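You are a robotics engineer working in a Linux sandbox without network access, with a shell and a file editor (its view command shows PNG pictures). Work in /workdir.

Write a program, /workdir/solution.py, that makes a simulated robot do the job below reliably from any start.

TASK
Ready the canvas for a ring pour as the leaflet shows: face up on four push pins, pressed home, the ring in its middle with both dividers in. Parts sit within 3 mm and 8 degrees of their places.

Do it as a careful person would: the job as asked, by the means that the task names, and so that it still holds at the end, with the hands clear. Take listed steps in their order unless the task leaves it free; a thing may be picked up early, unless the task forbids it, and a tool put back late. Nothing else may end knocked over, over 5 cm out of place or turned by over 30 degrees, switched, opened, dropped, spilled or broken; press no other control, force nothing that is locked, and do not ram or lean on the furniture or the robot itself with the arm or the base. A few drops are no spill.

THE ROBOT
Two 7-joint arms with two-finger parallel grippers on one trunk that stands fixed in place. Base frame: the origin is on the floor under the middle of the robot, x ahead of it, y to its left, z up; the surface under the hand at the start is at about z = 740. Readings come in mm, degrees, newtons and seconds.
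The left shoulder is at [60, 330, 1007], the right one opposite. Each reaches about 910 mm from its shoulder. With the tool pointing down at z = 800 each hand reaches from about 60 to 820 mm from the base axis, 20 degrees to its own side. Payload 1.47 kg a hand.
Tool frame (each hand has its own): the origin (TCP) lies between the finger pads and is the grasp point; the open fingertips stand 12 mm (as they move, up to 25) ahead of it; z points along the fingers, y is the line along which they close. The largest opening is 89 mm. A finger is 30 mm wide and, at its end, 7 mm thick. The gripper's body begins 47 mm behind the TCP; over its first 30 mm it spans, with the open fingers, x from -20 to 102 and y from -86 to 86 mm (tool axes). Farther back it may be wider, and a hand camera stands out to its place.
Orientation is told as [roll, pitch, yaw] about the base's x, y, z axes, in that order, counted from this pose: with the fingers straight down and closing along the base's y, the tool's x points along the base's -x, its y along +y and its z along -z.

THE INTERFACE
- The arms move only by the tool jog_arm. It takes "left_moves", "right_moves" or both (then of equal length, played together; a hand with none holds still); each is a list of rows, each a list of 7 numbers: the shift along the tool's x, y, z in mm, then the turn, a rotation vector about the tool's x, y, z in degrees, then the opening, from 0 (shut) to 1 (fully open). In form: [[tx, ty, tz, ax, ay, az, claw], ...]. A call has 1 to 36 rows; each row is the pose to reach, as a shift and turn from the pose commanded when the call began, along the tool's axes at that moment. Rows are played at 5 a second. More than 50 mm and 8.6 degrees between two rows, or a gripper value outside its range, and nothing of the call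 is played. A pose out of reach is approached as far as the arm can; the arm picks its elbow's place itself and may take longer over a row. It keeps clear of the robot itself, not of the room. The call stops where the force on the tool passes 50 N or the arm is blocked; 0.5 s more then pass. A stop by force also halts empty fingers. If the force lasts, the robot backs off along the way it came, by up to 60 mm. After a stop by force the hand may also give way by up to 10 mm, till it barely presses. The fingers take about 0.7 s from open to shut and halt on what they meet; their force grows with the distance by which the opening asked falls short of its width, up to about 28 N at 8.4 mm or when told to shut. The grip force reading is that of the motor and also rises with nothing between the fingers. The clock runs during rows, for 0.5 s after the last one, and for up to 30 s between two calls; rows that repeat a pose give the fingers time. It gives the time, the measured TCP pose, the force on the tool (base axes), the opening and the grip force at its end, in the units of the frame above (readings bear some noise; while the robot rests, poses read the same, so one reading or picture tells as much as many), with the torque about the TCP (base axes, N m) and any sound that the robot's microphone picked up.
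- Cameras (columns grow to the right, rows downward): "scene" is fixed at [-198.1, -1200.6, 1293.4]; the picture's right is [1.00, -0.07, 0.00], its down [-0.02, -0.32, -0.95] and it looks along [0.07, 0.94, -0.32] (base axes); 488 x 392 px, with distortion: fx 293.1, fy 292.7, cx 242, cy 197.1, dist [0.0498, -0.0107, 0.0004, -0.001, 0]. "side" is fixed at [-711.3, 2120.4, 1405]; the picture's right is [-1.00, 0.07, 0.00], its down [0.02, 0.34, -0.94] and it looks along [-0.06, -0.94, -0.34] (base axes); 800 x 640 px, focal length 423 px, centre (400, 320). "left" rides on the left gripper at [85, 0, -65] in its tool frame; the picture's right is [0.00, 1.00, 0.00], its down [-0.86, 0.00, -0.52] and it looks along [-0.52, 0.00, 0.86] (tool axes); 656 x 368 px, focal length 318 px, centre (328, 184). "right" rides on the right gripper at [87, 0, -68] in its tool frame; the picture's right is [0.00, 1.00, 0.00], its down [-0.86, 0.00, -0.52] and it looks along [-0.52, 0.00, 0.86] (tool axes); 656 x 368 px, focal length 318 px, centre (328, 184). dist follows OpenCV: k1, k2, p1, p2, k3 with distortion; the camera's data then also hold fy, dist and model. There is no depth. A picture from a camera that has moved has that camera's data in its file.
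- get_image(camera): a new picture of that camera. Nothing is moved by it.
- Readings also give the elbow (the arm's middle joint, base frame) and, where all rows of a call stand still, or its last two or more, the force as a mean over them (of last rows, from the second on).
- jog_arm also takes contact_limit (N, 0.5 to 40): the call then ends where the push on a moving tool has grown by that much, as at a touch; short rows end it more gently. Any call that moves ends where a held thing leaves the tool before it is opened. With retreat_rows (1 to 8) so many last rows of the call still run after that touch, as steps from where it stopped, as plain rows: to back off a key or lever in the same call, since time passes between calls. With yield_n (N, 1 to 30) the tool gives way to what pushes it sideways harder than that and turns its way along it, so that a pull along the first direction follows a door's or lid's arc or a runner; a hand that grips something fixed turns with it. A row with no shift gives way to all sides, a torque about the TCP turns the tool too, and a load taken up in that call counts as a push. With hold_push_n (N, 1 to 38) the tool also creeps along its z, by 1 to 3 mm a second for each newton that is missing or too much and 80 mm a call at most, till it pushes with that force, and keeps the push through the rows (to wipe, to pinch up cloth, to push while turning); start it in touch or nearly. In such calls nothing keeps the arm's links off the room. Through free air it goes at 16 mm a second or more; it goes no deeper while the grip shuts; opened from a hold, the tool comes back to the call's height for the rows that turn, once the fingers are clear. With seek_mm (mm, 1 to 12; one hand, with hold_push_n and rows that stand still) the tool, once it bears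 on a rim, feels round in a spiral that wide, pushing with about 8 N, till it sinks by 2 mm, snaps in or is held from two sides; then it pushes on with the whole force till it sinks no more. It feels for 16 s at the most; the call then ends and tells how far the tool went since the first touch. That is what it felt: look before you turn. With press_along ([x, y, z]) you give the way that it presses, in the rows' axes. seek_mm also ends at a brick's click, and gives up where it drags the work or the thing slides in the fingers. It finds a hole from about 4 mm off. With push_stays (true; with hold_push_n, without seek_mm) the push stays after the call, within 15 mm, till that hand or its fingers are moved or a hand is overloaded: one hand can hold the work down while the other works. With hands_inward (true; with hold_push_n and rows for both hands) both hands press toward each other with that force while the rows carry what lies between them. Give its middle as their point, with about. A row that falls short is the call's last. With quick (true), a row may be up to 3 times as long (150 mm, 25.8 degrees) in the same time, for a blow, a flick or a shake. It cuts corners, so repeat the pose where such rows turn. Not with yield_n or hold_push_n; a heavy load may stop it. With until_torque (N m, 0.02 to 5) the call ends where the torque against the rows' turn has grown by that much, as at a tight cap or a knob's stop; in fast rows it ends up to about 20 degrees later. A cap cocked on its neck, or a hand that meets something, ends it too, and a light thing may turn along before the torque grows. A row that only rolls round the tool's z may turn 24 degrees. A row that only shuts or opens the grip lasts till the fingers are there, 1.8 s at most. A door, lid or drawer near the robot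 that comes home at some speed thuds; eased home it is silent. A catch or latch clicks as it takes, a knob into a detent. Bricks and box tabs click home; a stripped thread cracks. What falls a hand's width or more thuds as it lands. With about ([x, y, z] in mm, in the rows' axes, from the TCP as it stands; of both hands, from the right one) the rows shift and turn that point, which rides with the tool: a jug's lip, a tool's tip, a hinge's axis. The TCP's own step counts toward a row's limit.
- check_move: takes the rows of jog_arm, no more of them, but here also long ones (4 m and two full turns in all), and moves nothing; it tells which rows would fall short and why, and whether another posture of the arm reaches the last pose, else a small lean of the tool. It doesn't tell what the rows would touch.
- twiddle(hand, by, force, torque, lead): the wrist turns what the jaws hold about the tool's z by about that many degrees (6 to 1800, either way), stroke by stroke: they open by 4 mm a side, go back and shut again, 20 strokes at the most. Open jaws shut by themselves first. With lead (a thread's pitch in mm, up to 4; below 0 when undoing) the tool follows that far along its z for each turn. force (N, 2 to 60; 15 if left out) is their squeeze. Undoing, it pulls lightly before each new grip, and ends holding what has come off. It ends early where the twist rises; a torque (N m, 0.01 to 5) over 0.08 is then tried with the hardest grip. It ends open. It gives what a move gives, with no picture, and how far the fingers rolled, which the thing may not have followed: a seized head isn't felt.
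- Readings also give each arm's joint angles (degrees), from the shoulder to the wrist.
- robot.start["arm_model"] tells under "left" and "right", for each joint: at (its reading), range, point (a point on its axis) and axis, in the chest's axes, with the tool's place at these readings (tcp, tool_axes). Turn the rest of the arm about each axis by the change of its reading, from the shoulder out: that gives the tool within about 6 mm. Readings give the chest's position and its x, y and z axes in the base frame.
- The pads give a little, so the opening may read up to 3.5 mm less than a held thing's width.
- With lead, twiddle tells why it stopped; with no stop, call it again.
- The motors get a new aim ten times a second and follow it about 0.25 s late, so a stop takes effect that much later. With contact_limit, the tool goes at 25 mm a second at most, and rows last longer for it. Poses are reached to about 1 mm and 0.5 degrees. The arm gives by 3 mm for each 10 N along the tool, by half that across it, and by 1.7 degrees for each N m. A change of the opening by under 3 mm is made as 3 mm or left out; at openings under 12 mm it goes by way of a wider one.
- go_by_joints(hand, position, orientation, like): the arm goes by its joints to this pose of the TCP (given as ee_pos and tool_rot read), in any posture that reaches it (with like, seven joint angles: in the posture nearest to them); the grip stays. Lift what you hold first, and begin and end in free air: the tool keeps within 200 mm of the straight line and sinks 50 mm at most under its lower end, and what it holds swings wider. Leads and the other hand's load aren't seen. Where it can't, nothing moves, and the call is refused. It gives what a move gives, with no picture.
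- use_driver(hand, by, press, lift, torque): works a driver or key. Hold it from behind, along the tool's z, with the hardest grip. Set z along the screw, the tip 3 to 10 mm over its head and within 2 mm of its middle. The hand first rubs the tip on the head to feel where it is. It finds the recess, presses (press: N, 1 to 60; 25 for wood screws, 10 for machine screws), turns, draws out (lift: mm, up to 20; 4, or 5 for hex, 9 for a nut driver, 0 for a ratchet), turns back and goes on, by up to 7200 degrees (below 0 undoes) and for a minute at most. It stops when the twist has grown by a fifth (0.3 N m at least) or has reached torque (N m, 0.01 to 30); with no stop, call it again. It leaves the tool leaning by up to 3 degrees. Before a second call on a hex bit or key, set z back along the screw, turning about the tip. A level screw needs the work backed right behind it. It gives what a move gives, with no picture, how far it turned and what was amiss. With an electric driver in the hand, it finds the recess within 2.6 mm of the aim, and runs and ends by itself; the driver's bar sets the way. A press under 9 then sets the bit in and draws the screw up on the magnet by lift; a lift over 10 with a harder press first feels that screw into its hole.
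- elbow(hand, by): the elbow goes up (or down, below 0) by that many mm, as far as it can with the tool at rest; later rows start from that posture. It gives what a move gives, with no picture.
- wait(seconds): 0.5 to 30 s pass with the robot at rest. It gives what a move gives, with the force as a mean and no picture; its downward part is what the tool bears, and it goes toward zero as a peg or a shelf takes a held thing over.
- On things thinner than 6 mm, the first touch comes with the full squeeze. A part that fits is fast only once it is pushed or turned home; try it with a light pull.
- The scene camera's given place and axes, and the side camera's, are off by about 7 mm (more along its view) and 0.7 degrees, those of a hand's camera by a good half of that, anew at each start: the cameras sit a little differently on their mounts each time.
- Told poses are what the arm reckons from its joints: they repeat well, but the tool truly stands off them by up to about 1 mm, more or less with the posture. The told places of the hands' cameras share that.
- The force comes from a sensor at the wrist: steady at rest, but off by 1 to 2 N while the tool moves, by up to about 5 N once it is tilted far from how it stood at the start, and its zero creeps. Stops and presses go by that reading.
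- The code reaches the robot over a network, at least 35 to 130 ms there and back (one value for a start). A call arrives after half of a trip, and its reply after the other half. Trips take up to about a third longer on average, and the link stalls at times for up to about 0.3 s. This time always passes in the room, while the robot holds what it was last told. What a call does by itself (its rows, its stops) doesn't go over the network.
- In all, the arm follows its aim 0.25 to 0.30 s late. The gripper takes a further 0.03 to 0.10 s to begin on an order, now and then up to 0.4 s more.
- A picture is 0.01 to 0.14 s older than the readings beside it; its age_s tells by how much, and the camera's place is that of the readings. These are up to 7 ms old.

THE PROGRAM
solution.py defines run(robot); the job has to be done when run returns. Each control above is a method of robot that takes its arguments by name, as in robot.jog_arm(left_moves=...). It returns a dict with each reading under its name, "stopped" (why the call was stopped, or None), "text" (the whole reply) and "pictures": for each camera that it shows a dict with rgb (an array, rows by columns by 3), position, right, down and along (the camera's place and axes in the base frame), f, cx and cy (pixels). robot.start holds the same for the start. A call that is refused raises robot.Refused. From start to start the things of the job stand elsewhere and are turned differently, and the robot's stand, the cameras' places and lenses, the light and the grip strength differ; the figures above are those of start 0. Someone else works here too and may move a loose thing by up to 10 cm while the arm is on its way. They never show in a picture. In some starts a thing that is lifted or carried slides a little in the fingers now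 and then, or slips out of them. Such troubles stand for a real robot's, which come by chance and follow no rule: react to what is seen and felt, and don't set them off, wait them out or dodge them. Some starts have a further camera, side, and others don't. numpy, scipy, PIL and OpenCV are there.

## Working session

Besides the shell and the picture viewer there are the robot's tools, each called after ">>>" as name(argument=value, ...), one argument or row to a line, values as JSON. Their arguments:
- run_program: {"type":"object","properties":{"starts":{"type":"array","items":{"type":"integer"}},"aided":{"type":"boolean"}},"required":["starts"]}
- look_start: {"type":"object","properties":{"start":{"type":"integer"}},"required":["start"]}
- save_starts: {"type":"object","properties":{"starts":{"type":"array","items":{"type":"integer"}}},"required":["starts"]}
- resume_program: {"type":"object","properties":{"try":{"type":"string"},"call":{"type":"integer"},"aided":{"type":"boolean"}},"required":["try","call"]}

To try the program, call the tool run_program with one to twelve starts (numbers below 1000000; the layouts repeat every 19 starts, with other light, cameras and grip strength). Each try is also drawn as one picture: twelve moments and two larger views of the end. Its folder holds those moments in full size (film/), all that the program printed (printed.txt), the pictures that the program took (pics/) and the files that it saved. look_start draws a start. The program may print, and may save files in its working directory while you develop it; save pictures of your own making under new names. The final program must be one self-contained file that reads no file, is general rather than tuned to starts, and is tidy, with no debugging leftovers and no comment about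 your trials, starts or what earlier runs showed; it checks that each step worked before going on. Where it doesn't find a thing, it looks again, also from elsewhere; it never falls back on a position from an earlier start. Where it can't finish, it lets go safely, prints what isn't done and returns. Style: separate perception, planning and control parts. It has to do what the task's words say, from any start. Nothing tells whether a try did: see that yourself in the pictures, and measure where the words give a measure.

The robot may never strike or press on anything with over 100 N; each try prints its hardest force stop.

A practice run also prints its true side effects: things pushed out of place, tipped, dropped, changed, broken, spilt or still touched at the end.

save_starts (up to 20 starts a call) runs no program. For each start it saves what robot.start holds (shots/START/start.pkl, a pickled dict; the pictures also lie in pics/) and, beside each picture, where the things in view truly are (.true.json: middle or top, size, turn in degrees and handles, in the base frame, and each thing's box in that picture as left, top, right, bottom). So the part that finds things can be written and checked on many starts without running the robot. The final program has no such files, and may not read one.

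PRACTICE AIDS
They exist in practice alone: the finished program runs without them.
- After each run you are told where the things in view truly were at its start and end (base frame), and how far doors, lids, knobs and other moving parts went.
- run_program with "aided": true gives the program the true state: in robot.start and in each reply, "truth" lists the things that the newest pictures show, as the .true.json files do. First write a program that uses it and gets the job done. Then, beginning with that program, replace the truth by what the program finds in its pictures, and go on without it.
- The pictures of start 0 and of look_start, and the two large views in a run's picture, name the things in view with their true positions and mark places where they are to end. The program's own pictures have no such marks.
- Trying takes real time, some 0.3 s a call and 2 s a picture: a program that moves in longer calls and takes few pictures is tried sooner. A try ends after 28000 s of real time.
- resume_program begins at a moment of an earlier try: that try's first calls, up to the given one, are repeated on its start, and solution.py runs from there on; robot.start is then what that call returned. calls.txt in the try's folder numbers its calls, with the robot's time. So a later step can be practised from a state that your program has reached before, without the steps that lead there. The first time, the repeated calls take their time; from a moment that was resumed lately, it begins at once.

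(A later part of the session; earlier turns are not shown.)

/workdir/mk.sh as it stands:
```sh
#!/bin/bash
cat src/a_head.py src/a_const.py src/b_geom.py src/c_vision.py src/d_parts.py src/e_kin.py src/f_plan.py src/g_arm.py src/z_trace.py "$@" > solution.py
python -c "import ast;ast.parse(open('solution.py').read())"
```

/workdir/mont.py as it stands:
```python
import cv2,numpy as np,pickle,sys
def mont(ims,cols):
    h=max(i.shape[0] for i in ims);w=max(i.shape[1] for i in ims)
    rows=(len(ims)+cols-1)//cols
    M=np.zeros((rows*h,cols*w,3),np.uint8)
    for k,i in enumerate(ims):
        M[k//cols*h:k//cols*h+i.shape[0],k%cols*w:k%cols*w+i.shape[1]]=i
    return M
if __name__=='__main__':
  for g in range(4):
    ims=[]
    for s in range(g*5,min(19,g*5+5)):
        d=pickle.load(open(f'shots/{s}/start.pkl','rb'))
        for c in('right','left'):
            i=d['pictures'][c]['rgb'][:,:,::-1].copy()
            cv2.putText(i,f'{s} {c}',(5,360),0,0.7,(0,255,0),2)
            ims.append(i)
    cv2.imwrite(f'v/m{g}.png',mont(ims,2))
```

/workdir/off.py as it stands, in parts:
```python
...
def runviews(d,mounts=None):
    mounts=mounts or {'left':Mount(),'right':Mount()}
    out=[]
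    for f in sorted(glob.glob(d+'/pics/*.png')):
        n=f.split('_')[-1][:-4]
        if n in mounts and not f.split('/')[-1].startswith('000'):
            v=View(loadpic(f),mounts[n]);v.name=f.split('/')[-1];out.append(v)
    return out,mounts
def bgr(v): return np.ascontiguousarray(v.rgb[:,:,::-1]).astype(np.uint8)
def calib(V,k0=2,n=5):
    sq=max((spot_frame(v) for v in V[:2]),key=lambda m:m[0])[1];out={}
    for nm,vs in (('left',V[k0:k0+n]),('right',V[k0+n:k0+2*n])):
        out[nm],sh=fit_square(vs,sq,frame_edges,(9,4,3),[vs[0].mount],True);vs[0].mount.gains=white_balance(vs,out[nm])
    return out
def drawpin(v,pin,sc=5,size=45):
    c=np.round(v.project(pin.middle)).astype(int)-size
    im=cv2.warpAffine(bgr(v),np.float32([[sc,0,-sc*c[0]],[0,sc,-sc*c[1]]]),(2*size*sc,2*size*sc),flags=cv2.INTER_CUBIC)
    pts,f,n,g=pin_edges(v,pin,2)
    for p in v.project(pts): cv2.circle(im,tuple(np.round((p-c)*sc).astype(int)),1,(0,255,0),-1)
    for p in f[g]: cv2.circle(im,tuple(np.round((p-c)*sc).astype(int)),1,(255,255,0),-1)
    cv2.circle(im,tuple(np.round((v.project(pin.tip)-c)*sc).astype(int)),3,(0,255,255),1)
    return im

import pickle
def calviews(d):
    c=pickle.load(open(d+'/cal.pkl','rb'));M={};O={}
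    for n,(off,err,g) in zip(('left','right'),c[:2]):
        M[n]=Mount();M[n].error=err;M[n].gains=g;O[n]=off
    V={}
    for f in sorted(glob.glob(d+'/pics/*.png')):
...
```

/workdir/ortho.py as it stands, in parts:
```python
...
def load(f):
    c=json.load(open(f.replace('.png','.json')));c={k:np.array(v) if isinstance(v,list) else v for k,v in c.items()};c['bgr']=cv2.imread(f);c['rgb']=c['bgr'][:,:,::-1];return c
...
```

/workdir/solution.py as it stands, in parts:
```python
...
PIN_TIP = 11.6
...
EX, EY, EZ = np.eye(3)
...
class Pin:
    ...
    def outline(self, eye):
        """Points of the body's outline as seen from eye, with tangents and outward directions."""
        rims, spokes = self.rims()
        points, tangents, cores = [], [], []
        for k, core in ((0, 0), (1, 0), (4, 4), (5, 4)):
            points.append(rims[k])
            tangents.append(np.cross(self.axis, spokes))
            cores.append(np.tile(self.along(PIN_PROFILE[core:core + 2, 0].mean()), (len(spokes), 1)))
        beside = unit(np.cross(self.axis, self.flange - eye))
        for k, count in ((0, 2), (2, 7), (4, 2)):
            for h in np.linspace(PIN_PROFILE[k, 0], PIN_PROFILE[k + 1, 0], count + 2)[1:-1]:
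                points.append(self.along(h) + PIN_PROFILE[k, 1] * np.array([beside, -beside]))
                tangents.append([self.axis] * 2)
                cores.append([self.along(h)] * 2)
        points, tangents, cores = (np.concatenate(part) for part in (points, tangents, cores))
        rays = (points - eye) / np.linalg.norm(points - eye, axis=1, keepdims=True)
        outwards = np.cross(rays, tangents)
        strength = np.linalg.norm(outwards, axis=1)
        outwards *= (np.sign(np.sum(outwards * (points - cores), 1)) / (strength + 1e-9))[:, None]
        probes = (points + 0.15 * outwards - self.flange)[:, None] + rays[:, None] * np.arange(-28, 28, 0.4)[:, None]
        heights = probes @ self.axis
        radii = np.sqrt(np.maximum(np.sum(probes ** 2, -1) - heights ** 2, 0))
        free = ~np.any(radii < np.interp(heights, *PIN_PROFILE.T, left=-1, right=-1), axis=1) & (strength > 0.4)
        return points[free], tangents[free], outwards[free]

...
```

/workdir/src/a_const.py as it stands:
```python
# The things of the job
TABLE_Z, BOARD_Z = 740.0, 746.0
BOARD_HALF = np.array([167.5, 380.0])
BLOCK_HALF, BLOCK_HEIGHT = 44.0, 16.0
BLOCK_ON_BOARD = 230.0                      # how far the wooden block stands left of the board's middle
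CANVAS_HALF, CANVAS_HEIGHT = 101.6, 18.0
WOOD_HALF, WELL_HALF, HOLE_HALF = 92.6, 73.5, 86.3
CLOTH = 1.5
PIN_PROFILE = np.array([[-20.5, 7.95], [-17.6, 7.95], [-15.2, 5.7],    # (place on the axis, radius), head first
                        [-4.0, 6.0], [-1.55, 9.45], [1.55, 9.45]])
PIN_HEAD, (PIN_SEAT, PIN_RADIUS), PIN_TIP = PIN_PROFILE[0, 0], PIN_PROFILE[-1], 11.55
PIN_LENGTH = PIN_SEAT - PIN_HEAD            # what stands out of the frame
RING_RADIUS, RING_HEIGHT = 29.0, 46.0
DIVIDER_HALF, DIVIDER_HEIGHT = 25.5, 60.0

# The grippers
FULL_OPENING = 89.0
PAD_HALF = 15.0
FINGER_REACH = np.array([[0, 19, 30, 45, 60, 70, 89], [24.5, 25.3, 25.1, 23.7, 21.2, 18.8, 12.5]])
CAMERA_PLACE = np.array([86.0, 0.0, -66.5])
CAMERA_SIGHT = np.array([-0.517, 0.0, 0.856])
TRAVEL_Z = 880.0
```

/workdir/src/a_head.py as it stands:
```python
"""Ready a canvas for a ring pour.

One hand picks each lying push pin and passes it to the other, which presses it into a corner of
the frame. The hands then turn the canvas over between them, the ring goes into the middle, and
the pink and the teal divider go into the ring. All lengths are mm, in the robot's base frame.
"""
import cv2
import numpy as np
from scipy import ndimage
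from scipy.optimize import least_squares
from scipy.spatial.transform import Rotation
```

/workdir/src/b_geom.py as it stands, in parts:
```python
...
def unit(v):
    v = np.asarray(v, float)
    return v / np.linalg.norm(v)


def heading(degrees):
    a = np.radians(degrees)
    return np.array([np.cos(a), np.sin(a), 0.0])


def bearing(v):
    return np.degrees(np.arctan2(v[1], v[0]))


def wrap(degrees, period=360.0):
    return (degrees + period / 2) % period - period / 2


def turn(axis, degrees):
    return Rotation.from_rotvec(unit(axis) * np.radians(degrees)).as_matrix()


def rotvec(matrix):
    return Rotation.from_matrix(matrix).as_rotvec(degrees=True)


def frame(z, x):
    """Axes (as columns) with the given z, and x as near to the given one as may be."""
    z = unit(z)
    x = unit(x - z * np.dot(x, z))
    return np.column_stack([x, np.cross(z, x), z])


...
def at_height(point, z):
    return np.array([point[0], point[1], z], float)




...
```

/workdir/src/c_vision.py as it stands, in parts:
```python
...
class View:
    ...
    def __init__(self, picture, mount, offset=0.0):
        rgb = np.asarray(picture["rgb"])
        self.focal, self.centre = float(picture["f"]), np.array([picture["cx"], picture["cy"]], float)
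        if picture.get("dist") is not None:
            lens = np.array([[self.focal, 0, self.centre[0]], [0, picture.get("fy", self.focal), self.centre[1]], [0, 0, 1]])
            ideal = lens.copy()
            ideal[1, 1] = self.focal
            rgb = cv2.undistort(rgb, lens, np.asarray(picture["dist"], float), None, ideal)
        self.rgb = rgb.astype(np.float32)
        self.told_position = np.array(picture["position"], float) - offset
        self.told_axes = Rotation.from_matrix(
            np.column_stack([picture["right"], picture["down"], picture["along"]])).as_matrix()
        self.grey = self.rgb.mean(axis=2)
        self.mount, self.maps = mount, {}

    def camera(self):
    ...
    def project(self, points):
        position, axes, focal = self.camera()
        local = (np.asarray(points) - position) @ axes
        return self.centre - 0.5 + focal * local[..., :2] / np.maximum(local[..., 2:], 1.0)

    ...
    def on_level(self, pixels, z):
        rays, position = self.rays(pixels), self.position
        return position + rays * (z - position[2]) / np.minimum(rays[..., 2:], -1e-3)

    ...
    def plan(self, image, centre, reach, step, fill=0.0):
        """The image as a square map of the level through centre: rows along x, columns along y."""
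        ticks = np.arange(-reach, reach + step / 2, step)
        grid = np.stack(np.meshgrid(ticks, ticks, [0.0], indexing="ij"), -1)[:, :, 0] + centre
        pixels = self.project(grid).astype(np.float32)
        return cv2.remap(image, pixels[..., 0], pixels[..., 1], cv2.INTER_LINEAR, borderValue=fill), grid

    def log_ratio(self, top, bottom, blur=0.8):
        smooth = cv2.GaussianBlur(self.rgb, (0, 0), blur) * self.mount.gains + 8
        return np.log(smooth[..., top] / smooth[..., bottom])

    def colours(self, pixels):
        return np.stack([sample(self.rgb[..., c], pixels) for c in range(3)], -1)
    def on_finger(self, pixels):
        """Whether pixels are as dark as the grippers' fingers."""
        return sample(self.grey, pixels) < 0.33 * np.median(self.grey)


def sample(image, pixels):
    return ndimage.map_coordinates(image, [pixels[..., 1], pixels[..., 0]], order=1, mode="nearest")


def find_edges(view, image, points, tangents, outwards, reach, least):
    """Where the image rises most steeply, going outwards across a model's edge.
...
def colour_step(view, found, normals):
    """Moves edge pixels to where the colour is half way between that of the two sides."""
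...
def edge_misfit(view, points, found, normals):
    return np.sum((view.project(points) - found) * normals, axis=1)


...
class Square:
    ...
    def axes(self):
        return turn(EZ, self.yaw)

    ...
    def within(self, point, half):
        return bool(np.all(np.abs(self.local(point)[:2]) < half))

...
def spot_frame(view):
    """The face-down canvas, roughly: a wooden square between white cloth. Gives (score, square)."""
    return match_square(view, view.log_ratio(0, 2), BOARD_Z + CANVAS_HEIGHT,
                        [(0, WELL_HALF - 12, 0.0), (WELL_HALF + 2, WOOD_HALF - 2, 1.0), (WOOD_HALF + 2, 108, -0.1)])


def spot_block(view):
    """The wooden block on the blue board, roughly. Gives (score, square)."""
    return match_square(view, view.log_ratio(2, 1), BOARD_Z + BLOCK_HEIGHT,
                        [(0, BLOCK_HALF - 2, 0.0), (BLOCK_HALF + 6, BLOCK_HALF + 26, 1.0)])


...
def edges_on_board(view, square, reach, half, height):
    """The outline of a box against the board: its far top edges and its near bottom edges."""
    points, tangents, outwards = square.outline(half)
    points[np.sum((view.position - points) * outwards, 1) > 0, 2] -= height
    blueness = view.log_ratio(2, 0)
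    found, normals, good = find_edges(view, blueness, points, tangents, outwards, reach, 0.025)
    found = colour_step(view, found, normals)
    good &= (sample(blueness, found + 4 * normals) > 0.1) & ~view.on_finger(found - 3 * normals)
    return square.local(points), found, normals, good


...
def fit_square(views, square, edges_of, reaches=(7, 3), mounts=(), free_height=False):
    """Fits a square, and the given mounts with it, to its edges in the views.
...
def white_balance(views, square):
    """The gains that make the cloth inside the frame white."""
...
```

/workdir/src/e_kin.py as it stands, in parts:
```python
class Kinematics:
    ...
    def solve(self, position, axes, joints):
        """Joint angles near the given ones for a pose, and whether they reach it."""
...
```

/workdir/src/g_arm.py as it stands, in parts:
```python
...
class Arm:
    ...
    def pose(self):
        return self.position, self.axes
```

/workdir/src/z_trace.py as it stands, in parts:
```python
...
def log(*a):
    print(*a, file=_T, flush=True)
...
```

View /workdir/v/a.png

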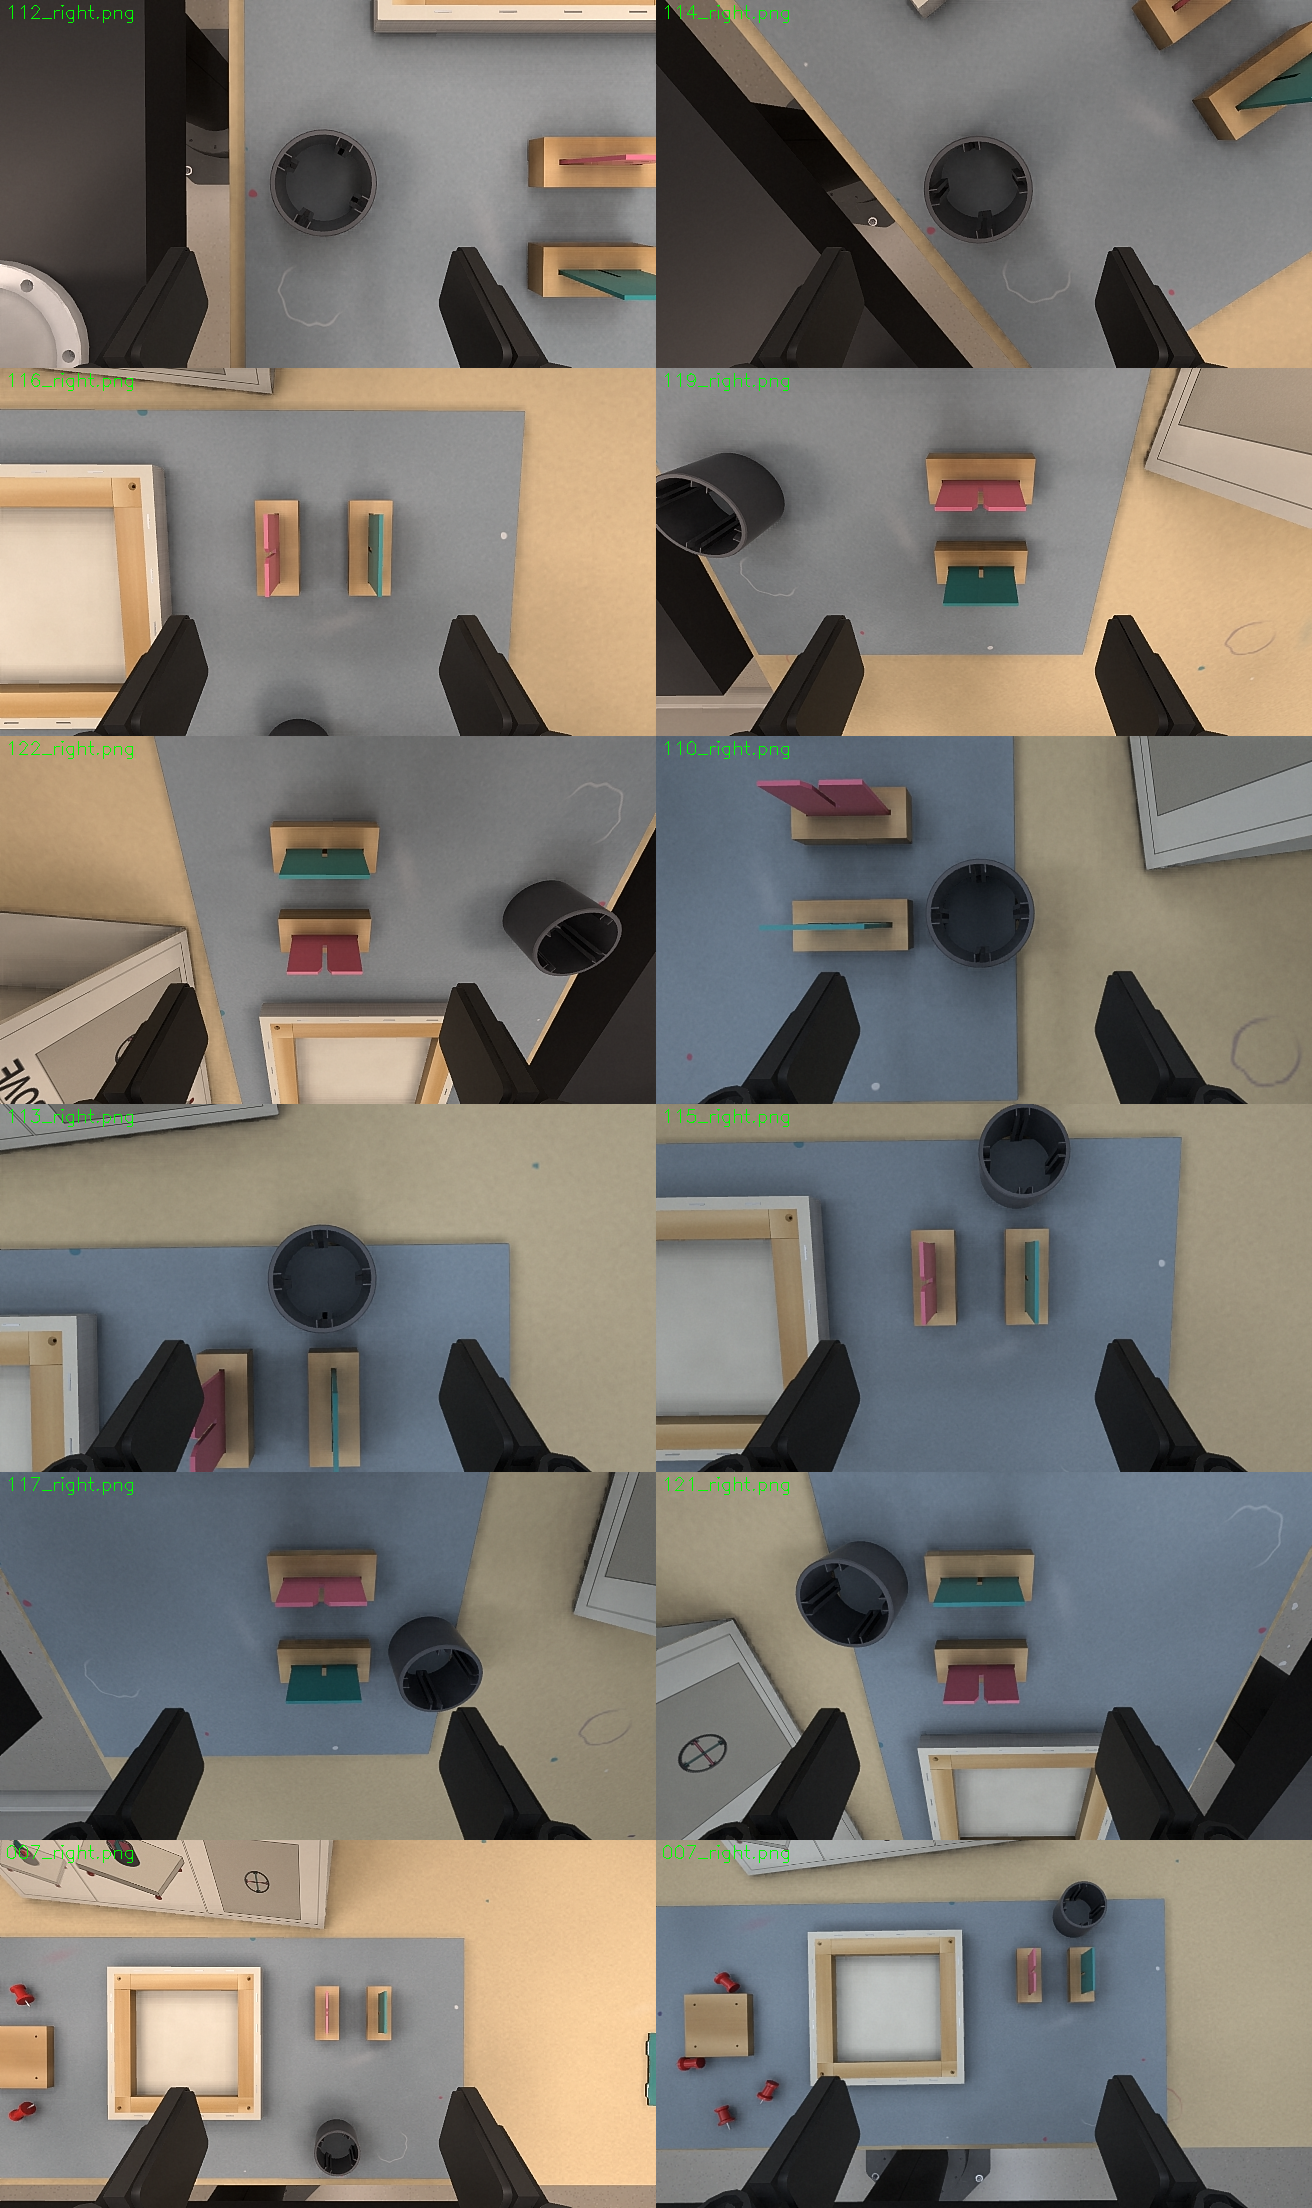

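```bash
cd /workdir && cat > src/d_parts.py <<'E'
# ======================================================================================
# Perception: pins, ring and dividers
# ======================================================================================

class Body:
    """A rigid part with a pose. Its kinds tell their shape (hulls, outline) and their colour."""

    def __init__(self, centre, axes):
        self.centre, self.axes = np.array(centre, float), axes
        self.support = 0.0    # how much of its outline the last fit found

    def placed(self, centre, axes=None):
        other = copy.copy(self)
        other.centre, other.axes = np.array(centre, float), self.axes if axes is None else axes
        return other

    def carried(self, old, new):
        """The part after the pose that it is fixed in has gone from old to new."""
        spin = new[1] @ old[1].T
        return self.placed(new[0] + spin @ (self.centre - old[0]), spin @ self.axes)

    def world(self, points):
        return self.centre + np.asarray(points) @ self.axes.T

    def circle(self, radius, height, count):
        angles = np.linspace(0, 2 * np.pi, count, endpoint=False)
        return self.world(np.column_stack([radius * np.cos(angles), radius * np.sin(angles), np.full(count, height)]))

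    @property
    def middle(self):
        points = np.concatenate(self.hulls())
        return (points.min(0) + points.max(0)) / 2

    def shadow(self, view, shape, origin=(0, 0)):
        """The pixels that the part covers."""
        mask = np.zeros(shape, np.uint8)
        for hull in self.hulls():
            corners = np.round(np.clip(view.project(hull) - origin, -3000, 3000) * 8).astype(np.int32)
            cv2.fillConvexPoly(mask, cv2.convexHull(corners), 1, shift=3)
        return mask

    def edges(self, view, reach):
        """The points of the outline that no finger covers or backs, and the edges found for them."""
        points, tangents, outwards = self.outline(view.position)
        found, normals, good = find_edges(view, -self.colour(view), points, tangents, outwards, reach, 0.05)
        found = colour_step(view, found, normals)
        free = ~view.on_finger(np.where(good[:, None], found, view.project(points)) + 2.5 * normals)
        return points[free], found[free], normals[free], good[free]

    def fit(self, views, reaches=(5, 3, 2, 2), firm=()):
        """The part fitted to its outline in the views. firm: the shifts (0-2) and turns (3-5) that are known."""
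        weights = np.array([2.0 if k in firm else 0.04 for k in range(6)])
        x = np.zeros(6)

        def moved(x):
            return self.placed(self.world(x[:3]), self.axes @ Rotation.from_rotvec(x[3:], degrees=True).as_matrix())

        for reach in reaches:
            begin = moved(x)
            edges = [begin.edges(view, reach) for view in views]

            def misfit(x):
                trial = moved(x)
                return np.concatenate([
                    edge_misfit(view, trial.world((points - begin.centre) @ begin.axes), found, normals)[good]
                    for view, (points, found, normals, good) in zip(views, edges)])

            def cost(x):
                errors = misfit(x)
                return np.r_[np.sign(errors) * 0.7 * np.sqrt(np.log1p((errors / 0.7) ** 2)), weights * x]

            x = least_squares(cost, x, max_nfev=15).x
        fitted = moved(x)
        looked = max(20 * len(views), sum(len(edge[3]) for edge in edges))
        fitted.support = np.sum(np.exp(-(misfit(x) / 0.8) ** 2)) / looked
        return fitted

    def match(self, view, reach, colour=None):
        """Slides the part across the view by up to reach mm, onto its colour. Gives (score, part)."""
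        colour = self.colour(view) if colour is None else colour
        middle = self.middle
        spot, scale = view.project(middle), view.scale(middle)
        size = min(int(1.2 * np.abs(view.project(np.concatenate(self.hulls())) - spot).max()) + 4, 200)
        reach, corner = int(reach * scale) + 1, np.round(np.clip(spot, -3000, 3000)).astype(int) - size
        body = self.shadow(view, (2 * size + 1,) * 2, corner).astype(np.float32)
        halo = cv2.dilate(body, np.ones((2 * (size // 8) + 3,) * 2)) - body
        shift = np.float32([[1, 0, reach - corner[0]], [0, 1, reach - corner[1]]])
        window = cv2.warpAffine(colour.astype(np.float32), shift, (2 * (size + reach) + 1,) * 2)
        score = cv2.matchTemplate(window, (body - 0.7 * halo) / max(body.sum(), 1), cv2.TM_CCORR)
        i, j = np.unravel_index(np.argmax(score), score.shape)
        found = view.position + view.rays(spot + [j - reach, i - reach]) * view.focal / scale
        return float(score[i, j]), self.placed(self.centre + found - middle)

    def triangulate(self, views, reach, firm=()):
        """The pose of the part, which is within reach of this one, from two or more views."""
        normal, target = 0.01 * np.eye(3), 0.01 * self.middle
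        for view in views:
            middle = self.match(view, reach)[1].middle
            ray = unit(middle - view.position)
            across = np.eye(3) - np.outer(ray, ray)
            normal, target = normal + across, target + across @ middle
        found = self.placed(self.centre + np.linalg.solve(normal, target) - self.middle)
        return max((guess.fit(views, firm=firm) for guess in (self, found)), key=lambda part: part.support)


class Pin(Body):
    """A push pin, from the middle of its wide flange; its z is the way that the needle points."""

    ON_FLOOR = (0, 4)

    @classmethod
    def lying(cls, middle, yaw, floor):
        flange = middle - (PIN_HEAD + PIN_SEAT) / 2 * heading(yaw)
        return cls(at_height(flange, floor + PIN_RADIUS), frame(heading(yaw) + 0.08 * EZ, EZ))

    @classmethod
    def seated(cls, hole):
        return cls(hole + PIN_SEAT * EZ, frame(-EZ, EX))

    @property
    def axis(self):
        return self.axes[:, 2]

    @property
    def middle(self):
        return self.along((PIN_HEAD + PIN_SEAT) / 2)

    def along(self, distance):
        return self.centre + distance * self.axis

    def hulls(self):
        rims = [self.circle(radius, height, 20) for height, radius in PIN_PROFILE]
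        return [np.concatenate(pair) for pair in zip(rims, rims[1:])]

    def surface(self):
        return np.concatenate(self.hulls() + [[self.along(h) for h in np.linspace(PIN_SEAT, PIN_TIP, 5)]])

    def outline(self, eye):
        """Points of the body's outline as seen from eye, with tangents and outward directions."""
        spokes = self.circle(1.0, 0.0, 40) - self.centre
        points, tangents, cores = [], [], []
        for k, core in ((0, 0), (1, 0), (4, 4), (5, 4)):
            points.append(self.along(PIN_PROFILE[k, 0]) + PIN_PROFILE[k, 1] * spokes)
            tangents.append(np.cross(self.axis, spokes))
            cores.append(np.tile(self.along(PIN_PROFILE[core:core + 2, 0].mean()), (len(spokes), 1)))
        beside = unit(np.cross(self.axis, self.centre - eye))
        for k, count in ((0, 2), (2, 7), (4, 2)):
            for h in np.linspace(PIN_PROFILE[k, 0], PIN_PROFILE[k + 1, 0], count + 2)[1:-1]:
                points.append(self.along(h) + np.interp(h, *PIN_PROFILE.T) * np.array([beside, -beside]))
                tangents.append([self.axis] * 2)
                cores.append([self.along(h)] * 2)
        points, tangents, cores = (np.concatenate(part) for part in (points, tangents, cores))
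        rays = (points - eye) / np.linalg.norm(points - eye, axis=1, keepdims=True)
        outwards = np.cross(rays, tangents)
        strength = np.linalg.norm(outwards, axis=1)
        outwards *= (np.sign(np.sum(outwards * (points - cores), 1)) / (strength + 1e-9))[:, None]
        probes = (points + 0.15 * outwards - self.centre)[:, None] + rays[:, None] * np.arange(-28, 28, 0.4)[:, None]
        heights = probes @ self.axis
        radii = np.sqrt(np.maximum(np.sum(probes ** 2, -1) - heights ** 2, 0))
        free = ~np.any(radii < np.interp(heights, *PIN_PROFILE.T, left=-1, right=-1), axis=1) & (strength > 0.4)
        return points[free], tangents[free], outwards[free]

    @staticmethod
    def colour(view):
        return np.clip((view.red + 0.6 * view.blue - 0.02) / 0.45, 0, 1)


class Ring(Body):
    """The pouring ring, from the middle of its top; its z is up and its x points at a groove."""

    UPRIGHT = (3, 4)

    @classmethod
    def standing(cls, place, floor, yaw=0.0):
        return cls(at_height(place, floor + RING_HEIGHT), turn(EZ, yaw))

    def hulls(self):
        return [np.concatenate([self.circle(RING_RADIUS, height, 24) for height in (0, -RING_HEIGHT)])]

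    def surface(self):
        return np.concatenate([self.circle(RING_RADIUS, height, 48) for height in np.linspace(0, -RING_HEIGHT, 5)])

    def outline(self, eye):
        outwards = self.circle(1.0, 0.0, 60) - self.centre
        points = self.centre + RING_RADIUS * outwards
        near = np.sum((eye - points) * outwards, 1) > 0
        points[near] -= RING_HEIGHT * self.axes[:, 2]
        return points, np.cross(self.axes[:, 2], outwards), outwards

    @staticmethod
    def colour(view):
        shade = np.log((cv2.GaussianBlur(view.grey, (0, 0), 0.7) + 8) / (np.percentile(view.grey, 70) + 8))
        return np.clip(-0.3 - 1.6 * shade, 0, 1) * (np.abs(view.red) < 0.3)

    def with_grooves(self, views):
        """The ring turned to its grooves, whose ribs show as pairs of bright lines. Gives (contrast, ring)."""
        yaws = np.arange(-45, 45, 0.5)
        ribs = np.array([[r, side * RIB_HALF, 0.0] for r in np.linspace(*RIB_SPAN, 6) for side in (-1, 1)])
        ribs = np.concatenate([ribs @ turn(EZ, 90 * k).T for k in range(4)])
        points = np.array([self.world(ribs @ turn(EZ, yaw).T) for yaw in yaws])
        score = np.zeros(len(yaws))
        for view in views:
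            shade = np.log(view.grey + 8)
            ridges = cv2.GaussianBlur(shade, (0, 0), 0.7) - cv2.GaussianBlur(shade, (0, 0), 2.0)
            score += np.clip(sample(ridges, view.project(points)), -0.1, 0.1).mean(1)
        best = np.argmax(score)
        rivals = score[np.abs(wrap(yaws - yaws[best], 90)) > 5]
        return (score[best] - rivals.max()) / score.std(), self.placed(self.centre, self.axes @ turn(EZ, yaws[best]))


class Divider(Body):
    """A divider, from the middle of its top edge; its x runs along that edge and its z down the plate."""

    def __init__(self, name, centre, axes, bare=DIVIDER_HEIGHT):
        super().__init__(centre, axes)
        self.name, self.bare = name, bare    # bare: how far down from its top it can be seen

    def hulls(self):
        return [self.world([[x, y, z] for x in (-DIVIDER_HALF, DIVIDER_HALF) for y in (-1, 1) for z in (0, self.bare)])]

    def surface(self):
        return self.world([[x, 0, z] for x in np.linspace(-DIVIDER_HALF, DIVIDER_HALF, 14) for z in (0, 15, 30)])

    def outline(self, eye):
        across = [x for x in np.linspace(-DIVIDER_HALF + 3, DIVIDER_HALF - 3, 16) if abs(x) > 6]
        down = np.arange(2.0, self.bare - 5, 2.5)
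        rows = [([x, 0, 0], -EZ) for x in across]
        rows += [([side * DIVIDER_HALF, 0, z], side * EX) for z in down for side in (-1, 1)]
        if self.bare == DIVIDER_HEIGHT:
            rows += [([x, 0, DIVIDER_HEIGHT], EZ) for x in across]
        points, outwards = self.world([row[0] for row in rows]), np.array([row[1] for row in rows]) @ self.axes.T
        normal = self.axes[:, 1] * np.sign((eye - self.centre) @ self.axes[:, 1] + 1e-9)
        rim_shows = np.sum((eye - points) * outwards, 1) > 0
        return points + np.where(rim_shows[:, None], -normal, normal), np.cross(normal, outwards), outwards

    def colour(self, view):
        if self.name == "pink":
            return np.clip((view.red + view.blue - 0.15) / 0.35, 0, 1)
        return np.clip((-view.red - 0.5 * view.blue - 0.1) / 0.25, 0, 1)


def spot_pins(view, scene):
    """The middles of the pins in a view that aren't in the frame, roughly."""
    red, spots = Pin.colour(view), []
    count, labels = cv2.connectedComponents((red > 0.6).astype(np.uint8))
    pinkness = ndimage.mean(view.blue - 0.2 * view.red, labels, np.arange(count))
    red[pinkness[labels] > 0] = 0
    for pin in scene.seated_pins():
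        red[cv2.dilate(pin.shadow(view, red.shape), np.ones((5, 5))) > 0] = 0
    for _ in range(12):
        depth = cv2.distanceTransform((red > 0.6).astype(np.uint8), cv2.DIST_L2, 3)
        if depth.max() < 2.5:
            break
        pixel = np.array(np.unravel_index(np.argmax(depth), depth.shape)[::-1], float)
        floor = scene.floor(view.on_level(pixel, BOARD_Z + PIN_RADIUS))
        middle = view.on_level(pixel, floor + PIN_RADIUS)
        score, pin = max((Pin.lying(middle, yaw, floor).match(view, 12, red) for yaw in range(0, 360, 30)),
                         key=lambda match: match[0])
        red[cv2.dilate(pin.shadow(view, red.shape), np.ones((3, 3))) > 0] = 0
        cv2.circle(red, tuple(int(v) for v in pixel), 2, 0, -1)
        if score > 0.55 and scene.board.within(middle, BOARD_HALF + 120):
            spots.append(view.on_level(view.project(pin.middle), floor + PIN_RADIUS))
    return spots


def measure_loose_pin(views, middle, floor):
    """The pose of the pin that the first view shows at about that place."""
    matches = sorted((Pin.lying(middle, yaw, floor).match(views[0], 6) for yaw in range(0, 360, 15)),
                     key=lambda match: -match[0])
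    best = matches[0][1]
    other_way = next(pin for _, pin in matches if pin.axis @ best.axis < -0.7)
    guesses = [Pin.lying(views[0].on_level(views[0].project(pin.middle), floor + PIN_RADIUS), bearing(pin.axis), floor)
               .fit(views[:1], (5, 3), Pin.ON_FLOOR) for pin in (best, other_way)]
    guesses.append(Pin(at_height(middle, floor - PIN_HEAD), np.eye(3)))
    return max((pin.triangulate(views, 10) for pin in guesses), key=lambda pin: pin.support)


def spot_ring(view, floor, centre, reach):
    """A standing ring within reach of a place, roughly. Gives (score, ring)."""
    step, dark = 2.0, Ring.colour(view).astype(np.float32)
    plans = [view.plan(dark, at_height(centre, floor + rise), reach + 44, step) for rise in (RING_HEIGHT, 23, 3)]
    footprint = np.min([plan for plan, _ in plans], axis=0)
    radius = step * np.hypot(*np.mgrid[-20:21, -20:21])
    wall, halo = (radius > 20) & (radius < RING_RADIUS - 1), (radius > RING_RADIUS + 3) & (radius < 40)
    score = cv2.matchTemplate(footprint, np.float32(wall / wall.sum() - halo / halo.sum()), cv2.TM_CCORR)
    i, j = np.unravel_index(np.argmax(score), score.shape)
    return float(score[i, j]), Ring.standing(plans[0][1][i + 20, j + 20], floor)


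E
python - <<'E'
s=open('src/c_vision.py').read()
s=s.replace('''    def log_ratio(self, top, bottom, blur=0.8):
        smooth = cv2.GaussianBlur(self.rgb, (0, 0), blur) * self.mount.gains + 8
        return np.log(smooth[..., top] / smooth[..., bottom])

''','')
s=s.replace('''        self.mount, self.maps = mount, {}
''','''        shades = np.log(cv2.GaussianBlur(self.rgb, (0, 0), 0.7) * mount.gains + 8)
        self.red, self.blue = shades[..., 0] - shades[..., 1], shades[..., 2] - shades[..., 1]    # each against green
        self.mount = mount
''')
s=s.replace("view.log_ratio(0, 2)","view.red - view.blue").replace("view.log_ratio(2, 1)","view.blue").replace("view.log_ratio(2, 0)","view.blue - view.red")
open('src/c_vision.py','w').write(s)
s=open('src/a_head.py').read()
s=s.replace("import cv2\n","import copy\n\nimport cv2\n")
open('src/a_head.py','w').write(s)
s=open('src/a_const.py').read()
s=s.replace("RING_RADIUS, RING_HEIGHT = 29.0, 46.0\n","RING_RADIUS, RING_HEIGHT = 29.0, 46.0\nRIB_HALF, RIB_SPAN = 4.0, (22.5, 25.5)        # the ribs to each side of a groove, at the ring's top\n")
s=s.replace("DIVIDER_HALF, DIVIDER_HEIGHT = 25.5, 60.0\n","DIVIDER_HALF, DIVIDER_HEIGHT = 25.5, 60.0\nSTAND_HALF, STAND_HEIGHT = (36.0, 16.0), 20.0\n")
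open('src/a_const.py','w').write(s)
s=open('off.py').read()
s=s.replace("vs[0].mount.gains=white_balance(vs,out[nm])\n    return out","vs[0].mount.gains=white_balance(vs,out[nm])\n    for v in V:\n        sh=np.log(cv2.GaussianBlur(v.rgb,(0,0),0.7)*v.mount.gains+8);v.red=sh[...,0]-sh[...,1];v.blue=sh[...,2]-sh[...,1]\n        v.told_position[2]-=out['left' if 'left' in v.name else 'right'].centre[2]-764\n    return out")
a=s.index('def drawpin');b=s.index('import pickle')
s=s[:a]+'''def drawpin(v,pin,sc=5,size=45):
    c=np.round(v.project(pin.middle)).astype(int)-size
    im=cv2.warpAffine(bgr(v),np.float32([[sc,0,-sc*c[0]],[0,sc,-sc*c[1]]]),(int(2*size*sc),)*2,flags=cv2.INTER_CUBIC)
    im=(255*(im/255.)**.7).astype(np.uint8)
    pts,f,n,g=pin.edges(v,2)
    for p in v.project(pin.outline(v.position)[0]): cv2.circle(im,tuple(np.round((p-c)*sc).astype(int)),1,(0,255,0),-1)
    for p in f[g]: cv2.circle(im,tuple(np.round((p-c)*sc).astype(int)),1,(255,255,0),-1)
    if isinstance(pin,Pin): cv2.circle(im,tuple(np.round((v.project(pin.along(PIN_TIP))-c)*sc).astype(int)),3,(0,255,255),1)
    return im
def truths(s):
    T={}
    for f in glob.glob(f'shots/{s}/pics/*.true.json'):
        for t in json.load(open(f))['things']:T[t['name']]=t
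    return T
'''+s[b:]
open('off.py','w').write(s)
E
cat > t9.py <<'E'
from off import *
ims=[];pol=[]
for s in (0,1,11,14):
    V,M=runviews(f'runs/005_start{s}');sq=calib(V);T=truths(s)
    sc,b=spot_block(V[0]);b,sh=fit_square(V[:1],b,block_edges);print(s,'block',sc,b.centre-sq['left'].centre,b.yaw,sh)
    t=time.time()
    sc,r=spot_ring(V[1],746,V[1].on_level(V[1].centre,746),350);print(' spot',sc,r.centre,T['pouring ring']['centre'],'false',spot_ring(V[0],746,[450,300,746],200)[0],time.time()-t)
    r=r.fit(V[20:22],(8,4,2),(2,3,4));print(' fit',r.centre,r.support)
    r2=r.fit(V[20:25],(3,2),(3,4));print(' fit',r2.centre,r2.support)
    for vs in (V[20:21],V[21:22],V[20:22]):
        c,g=r.with_grooves(vs);print('   yaw',round(c,2),bearing(g.axes[:,0]),wrap(T['pouring ring']['yaw'],90))
    ims+=[drawpin(v,r,2.5,72) for v in V[20:21]]
    acc=0
    for v in V[20:22]:
      for k in range(4):
        x,y=np.meshgrid(np.arange(14,34,.1),np.arange(-10,10,.1))
        acc=acc+sample(v.grey,v.project(g.world(np.stack([x,y,0*x],-1)@turn(EZ,90*k).T)))/8
    pol.append(np.dstack([np.clip(acc*2.2,0,255).astype(np.uint8)]*3))
    for n in ('pink','teal'):
        c=np.array(T[n+' divider']['centre'])+[0,0,30]
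        d=Divider(n,c+[3,-3,0],frame(-EZ,EX),38).triangulate(V[22:25],10);print('  ',n,d.centre-c,rotvec(d.axes@frame(-EZ,EX).T),d.support)
        ims+=[drawpin(v,d,3,60) for v in (V[23:25] if n=='pink' else V[23:24])]
cv2.imwrite('v/a.png',mont(ims+[cv2.resize(p,(360,360)) for p in pol],4))
E
python t9.py
```

```text
0 block 0.9787142872810364 [-19.17 230.26  -2.2 ] 2.6258083915635755 0.375
 spot 0.5343295335769653 [ 289.02 -213.44  792.  ] [287.0, -213.0, 769.0] false 0.3858274817466736 0.04148268699645996
 fit [ 287.15 -213.9   792.27] 0.778629089083946
 fit [ 287.19 -213.85  792.91] 0.6571679526828306
   yaw 3.15 60.785087310589226 -29.0
   yaw 2.83 60.785087310589226 -29.0
   yaw 3.13 60.785087310589226 -29.0
   pink [-0.65 -1.09  0.84] [-0.24 -0.07  0.19] 0.8485449278846368
   teal [-0.83 -1.2   0.88] [ 0.49 -0.08  0.24] 0.8899425197307833
1 block 0.9813822507858276 [-18.39 232.82  -2.01] -3.8706548085517403 0.2638888888888889
 spot 0.6144490242004395 [ 340.41 -153.84  792.  ] [340.0, -152.0, 769.0] false 0.5077575445175171 0.02274632453918457
 fit [ 339.41 -152.29  792.53] 0.8260371936940681
 fit [ 339.42 -152.27  792.82] 0.5929826333144442
   yaw 2.53 -12.901983824411671 -13.0
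   yaw 2.32 -12.901983824411671 -13.0
   yaw 2.42 -12.901983824411671 -13.0
   pink [-1.4  -0.14  0.34] [-0.47 -0.05  0.2 ] 0.8998929166965954
   teal [-1.14 -0.51 -0.21] [-0.23 -0.11  0.12] 0.8911238484534
11 block 0.9788379073143005 [-17.18 229.8   -2.41] 2.7668431874583344 0.25
 spot 0.4899444580078125 [246.92 -87.79 792.  ] [324.0, -420.0, 769.0] false 0.44086015224456787 0.024672508239746094
 fit [246.92 -87.79 792.  ] 0.0
 fit [246.92 -87.79 792.  ] 0.0
   yaw 0.01 -38.0 25.0
   yaw 0.07 -29.000000000000004 25.0
   yaw 0.0 37.5 25.0
   pink [ 1.2  -0.28  0.51] [ 0.01 -0.12 -0.04] 0.7415615118001392
   teal [ 0.39 -0.46  0.48] [ 0.8  -0.08  0.13] 0.7878466600585938
14 block 0.9794144630432129 [-21.67 230.11  -2.16] 2.5740294789883658 0.2222222222222222
 spot 0.6821641325950623 [ 591.18 -325.21  792.  ] [592.0, -327.0, 769.0] false 0.4550511837005615 0.02405095100402832
 fit [ 592.02 -325.94  792.22] 0.6564709435688928
 fit [ 592.07 -326.08  791.06] 0.615634365662533
   yaw 3.16 2.9360314619268433 3.0
   yaw 2.73 2.9360314619268433 3.0
   yaw 2.95 2.9360314619268433 3.0
   pink [-0.24  1.12 -0.07] [-0.25 -0.14  0.81] 0.8730294545387004
   teal [-0.54  0.84  0.05] [ 0.46 -0.17  0.59] 0.9252504451859251
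```

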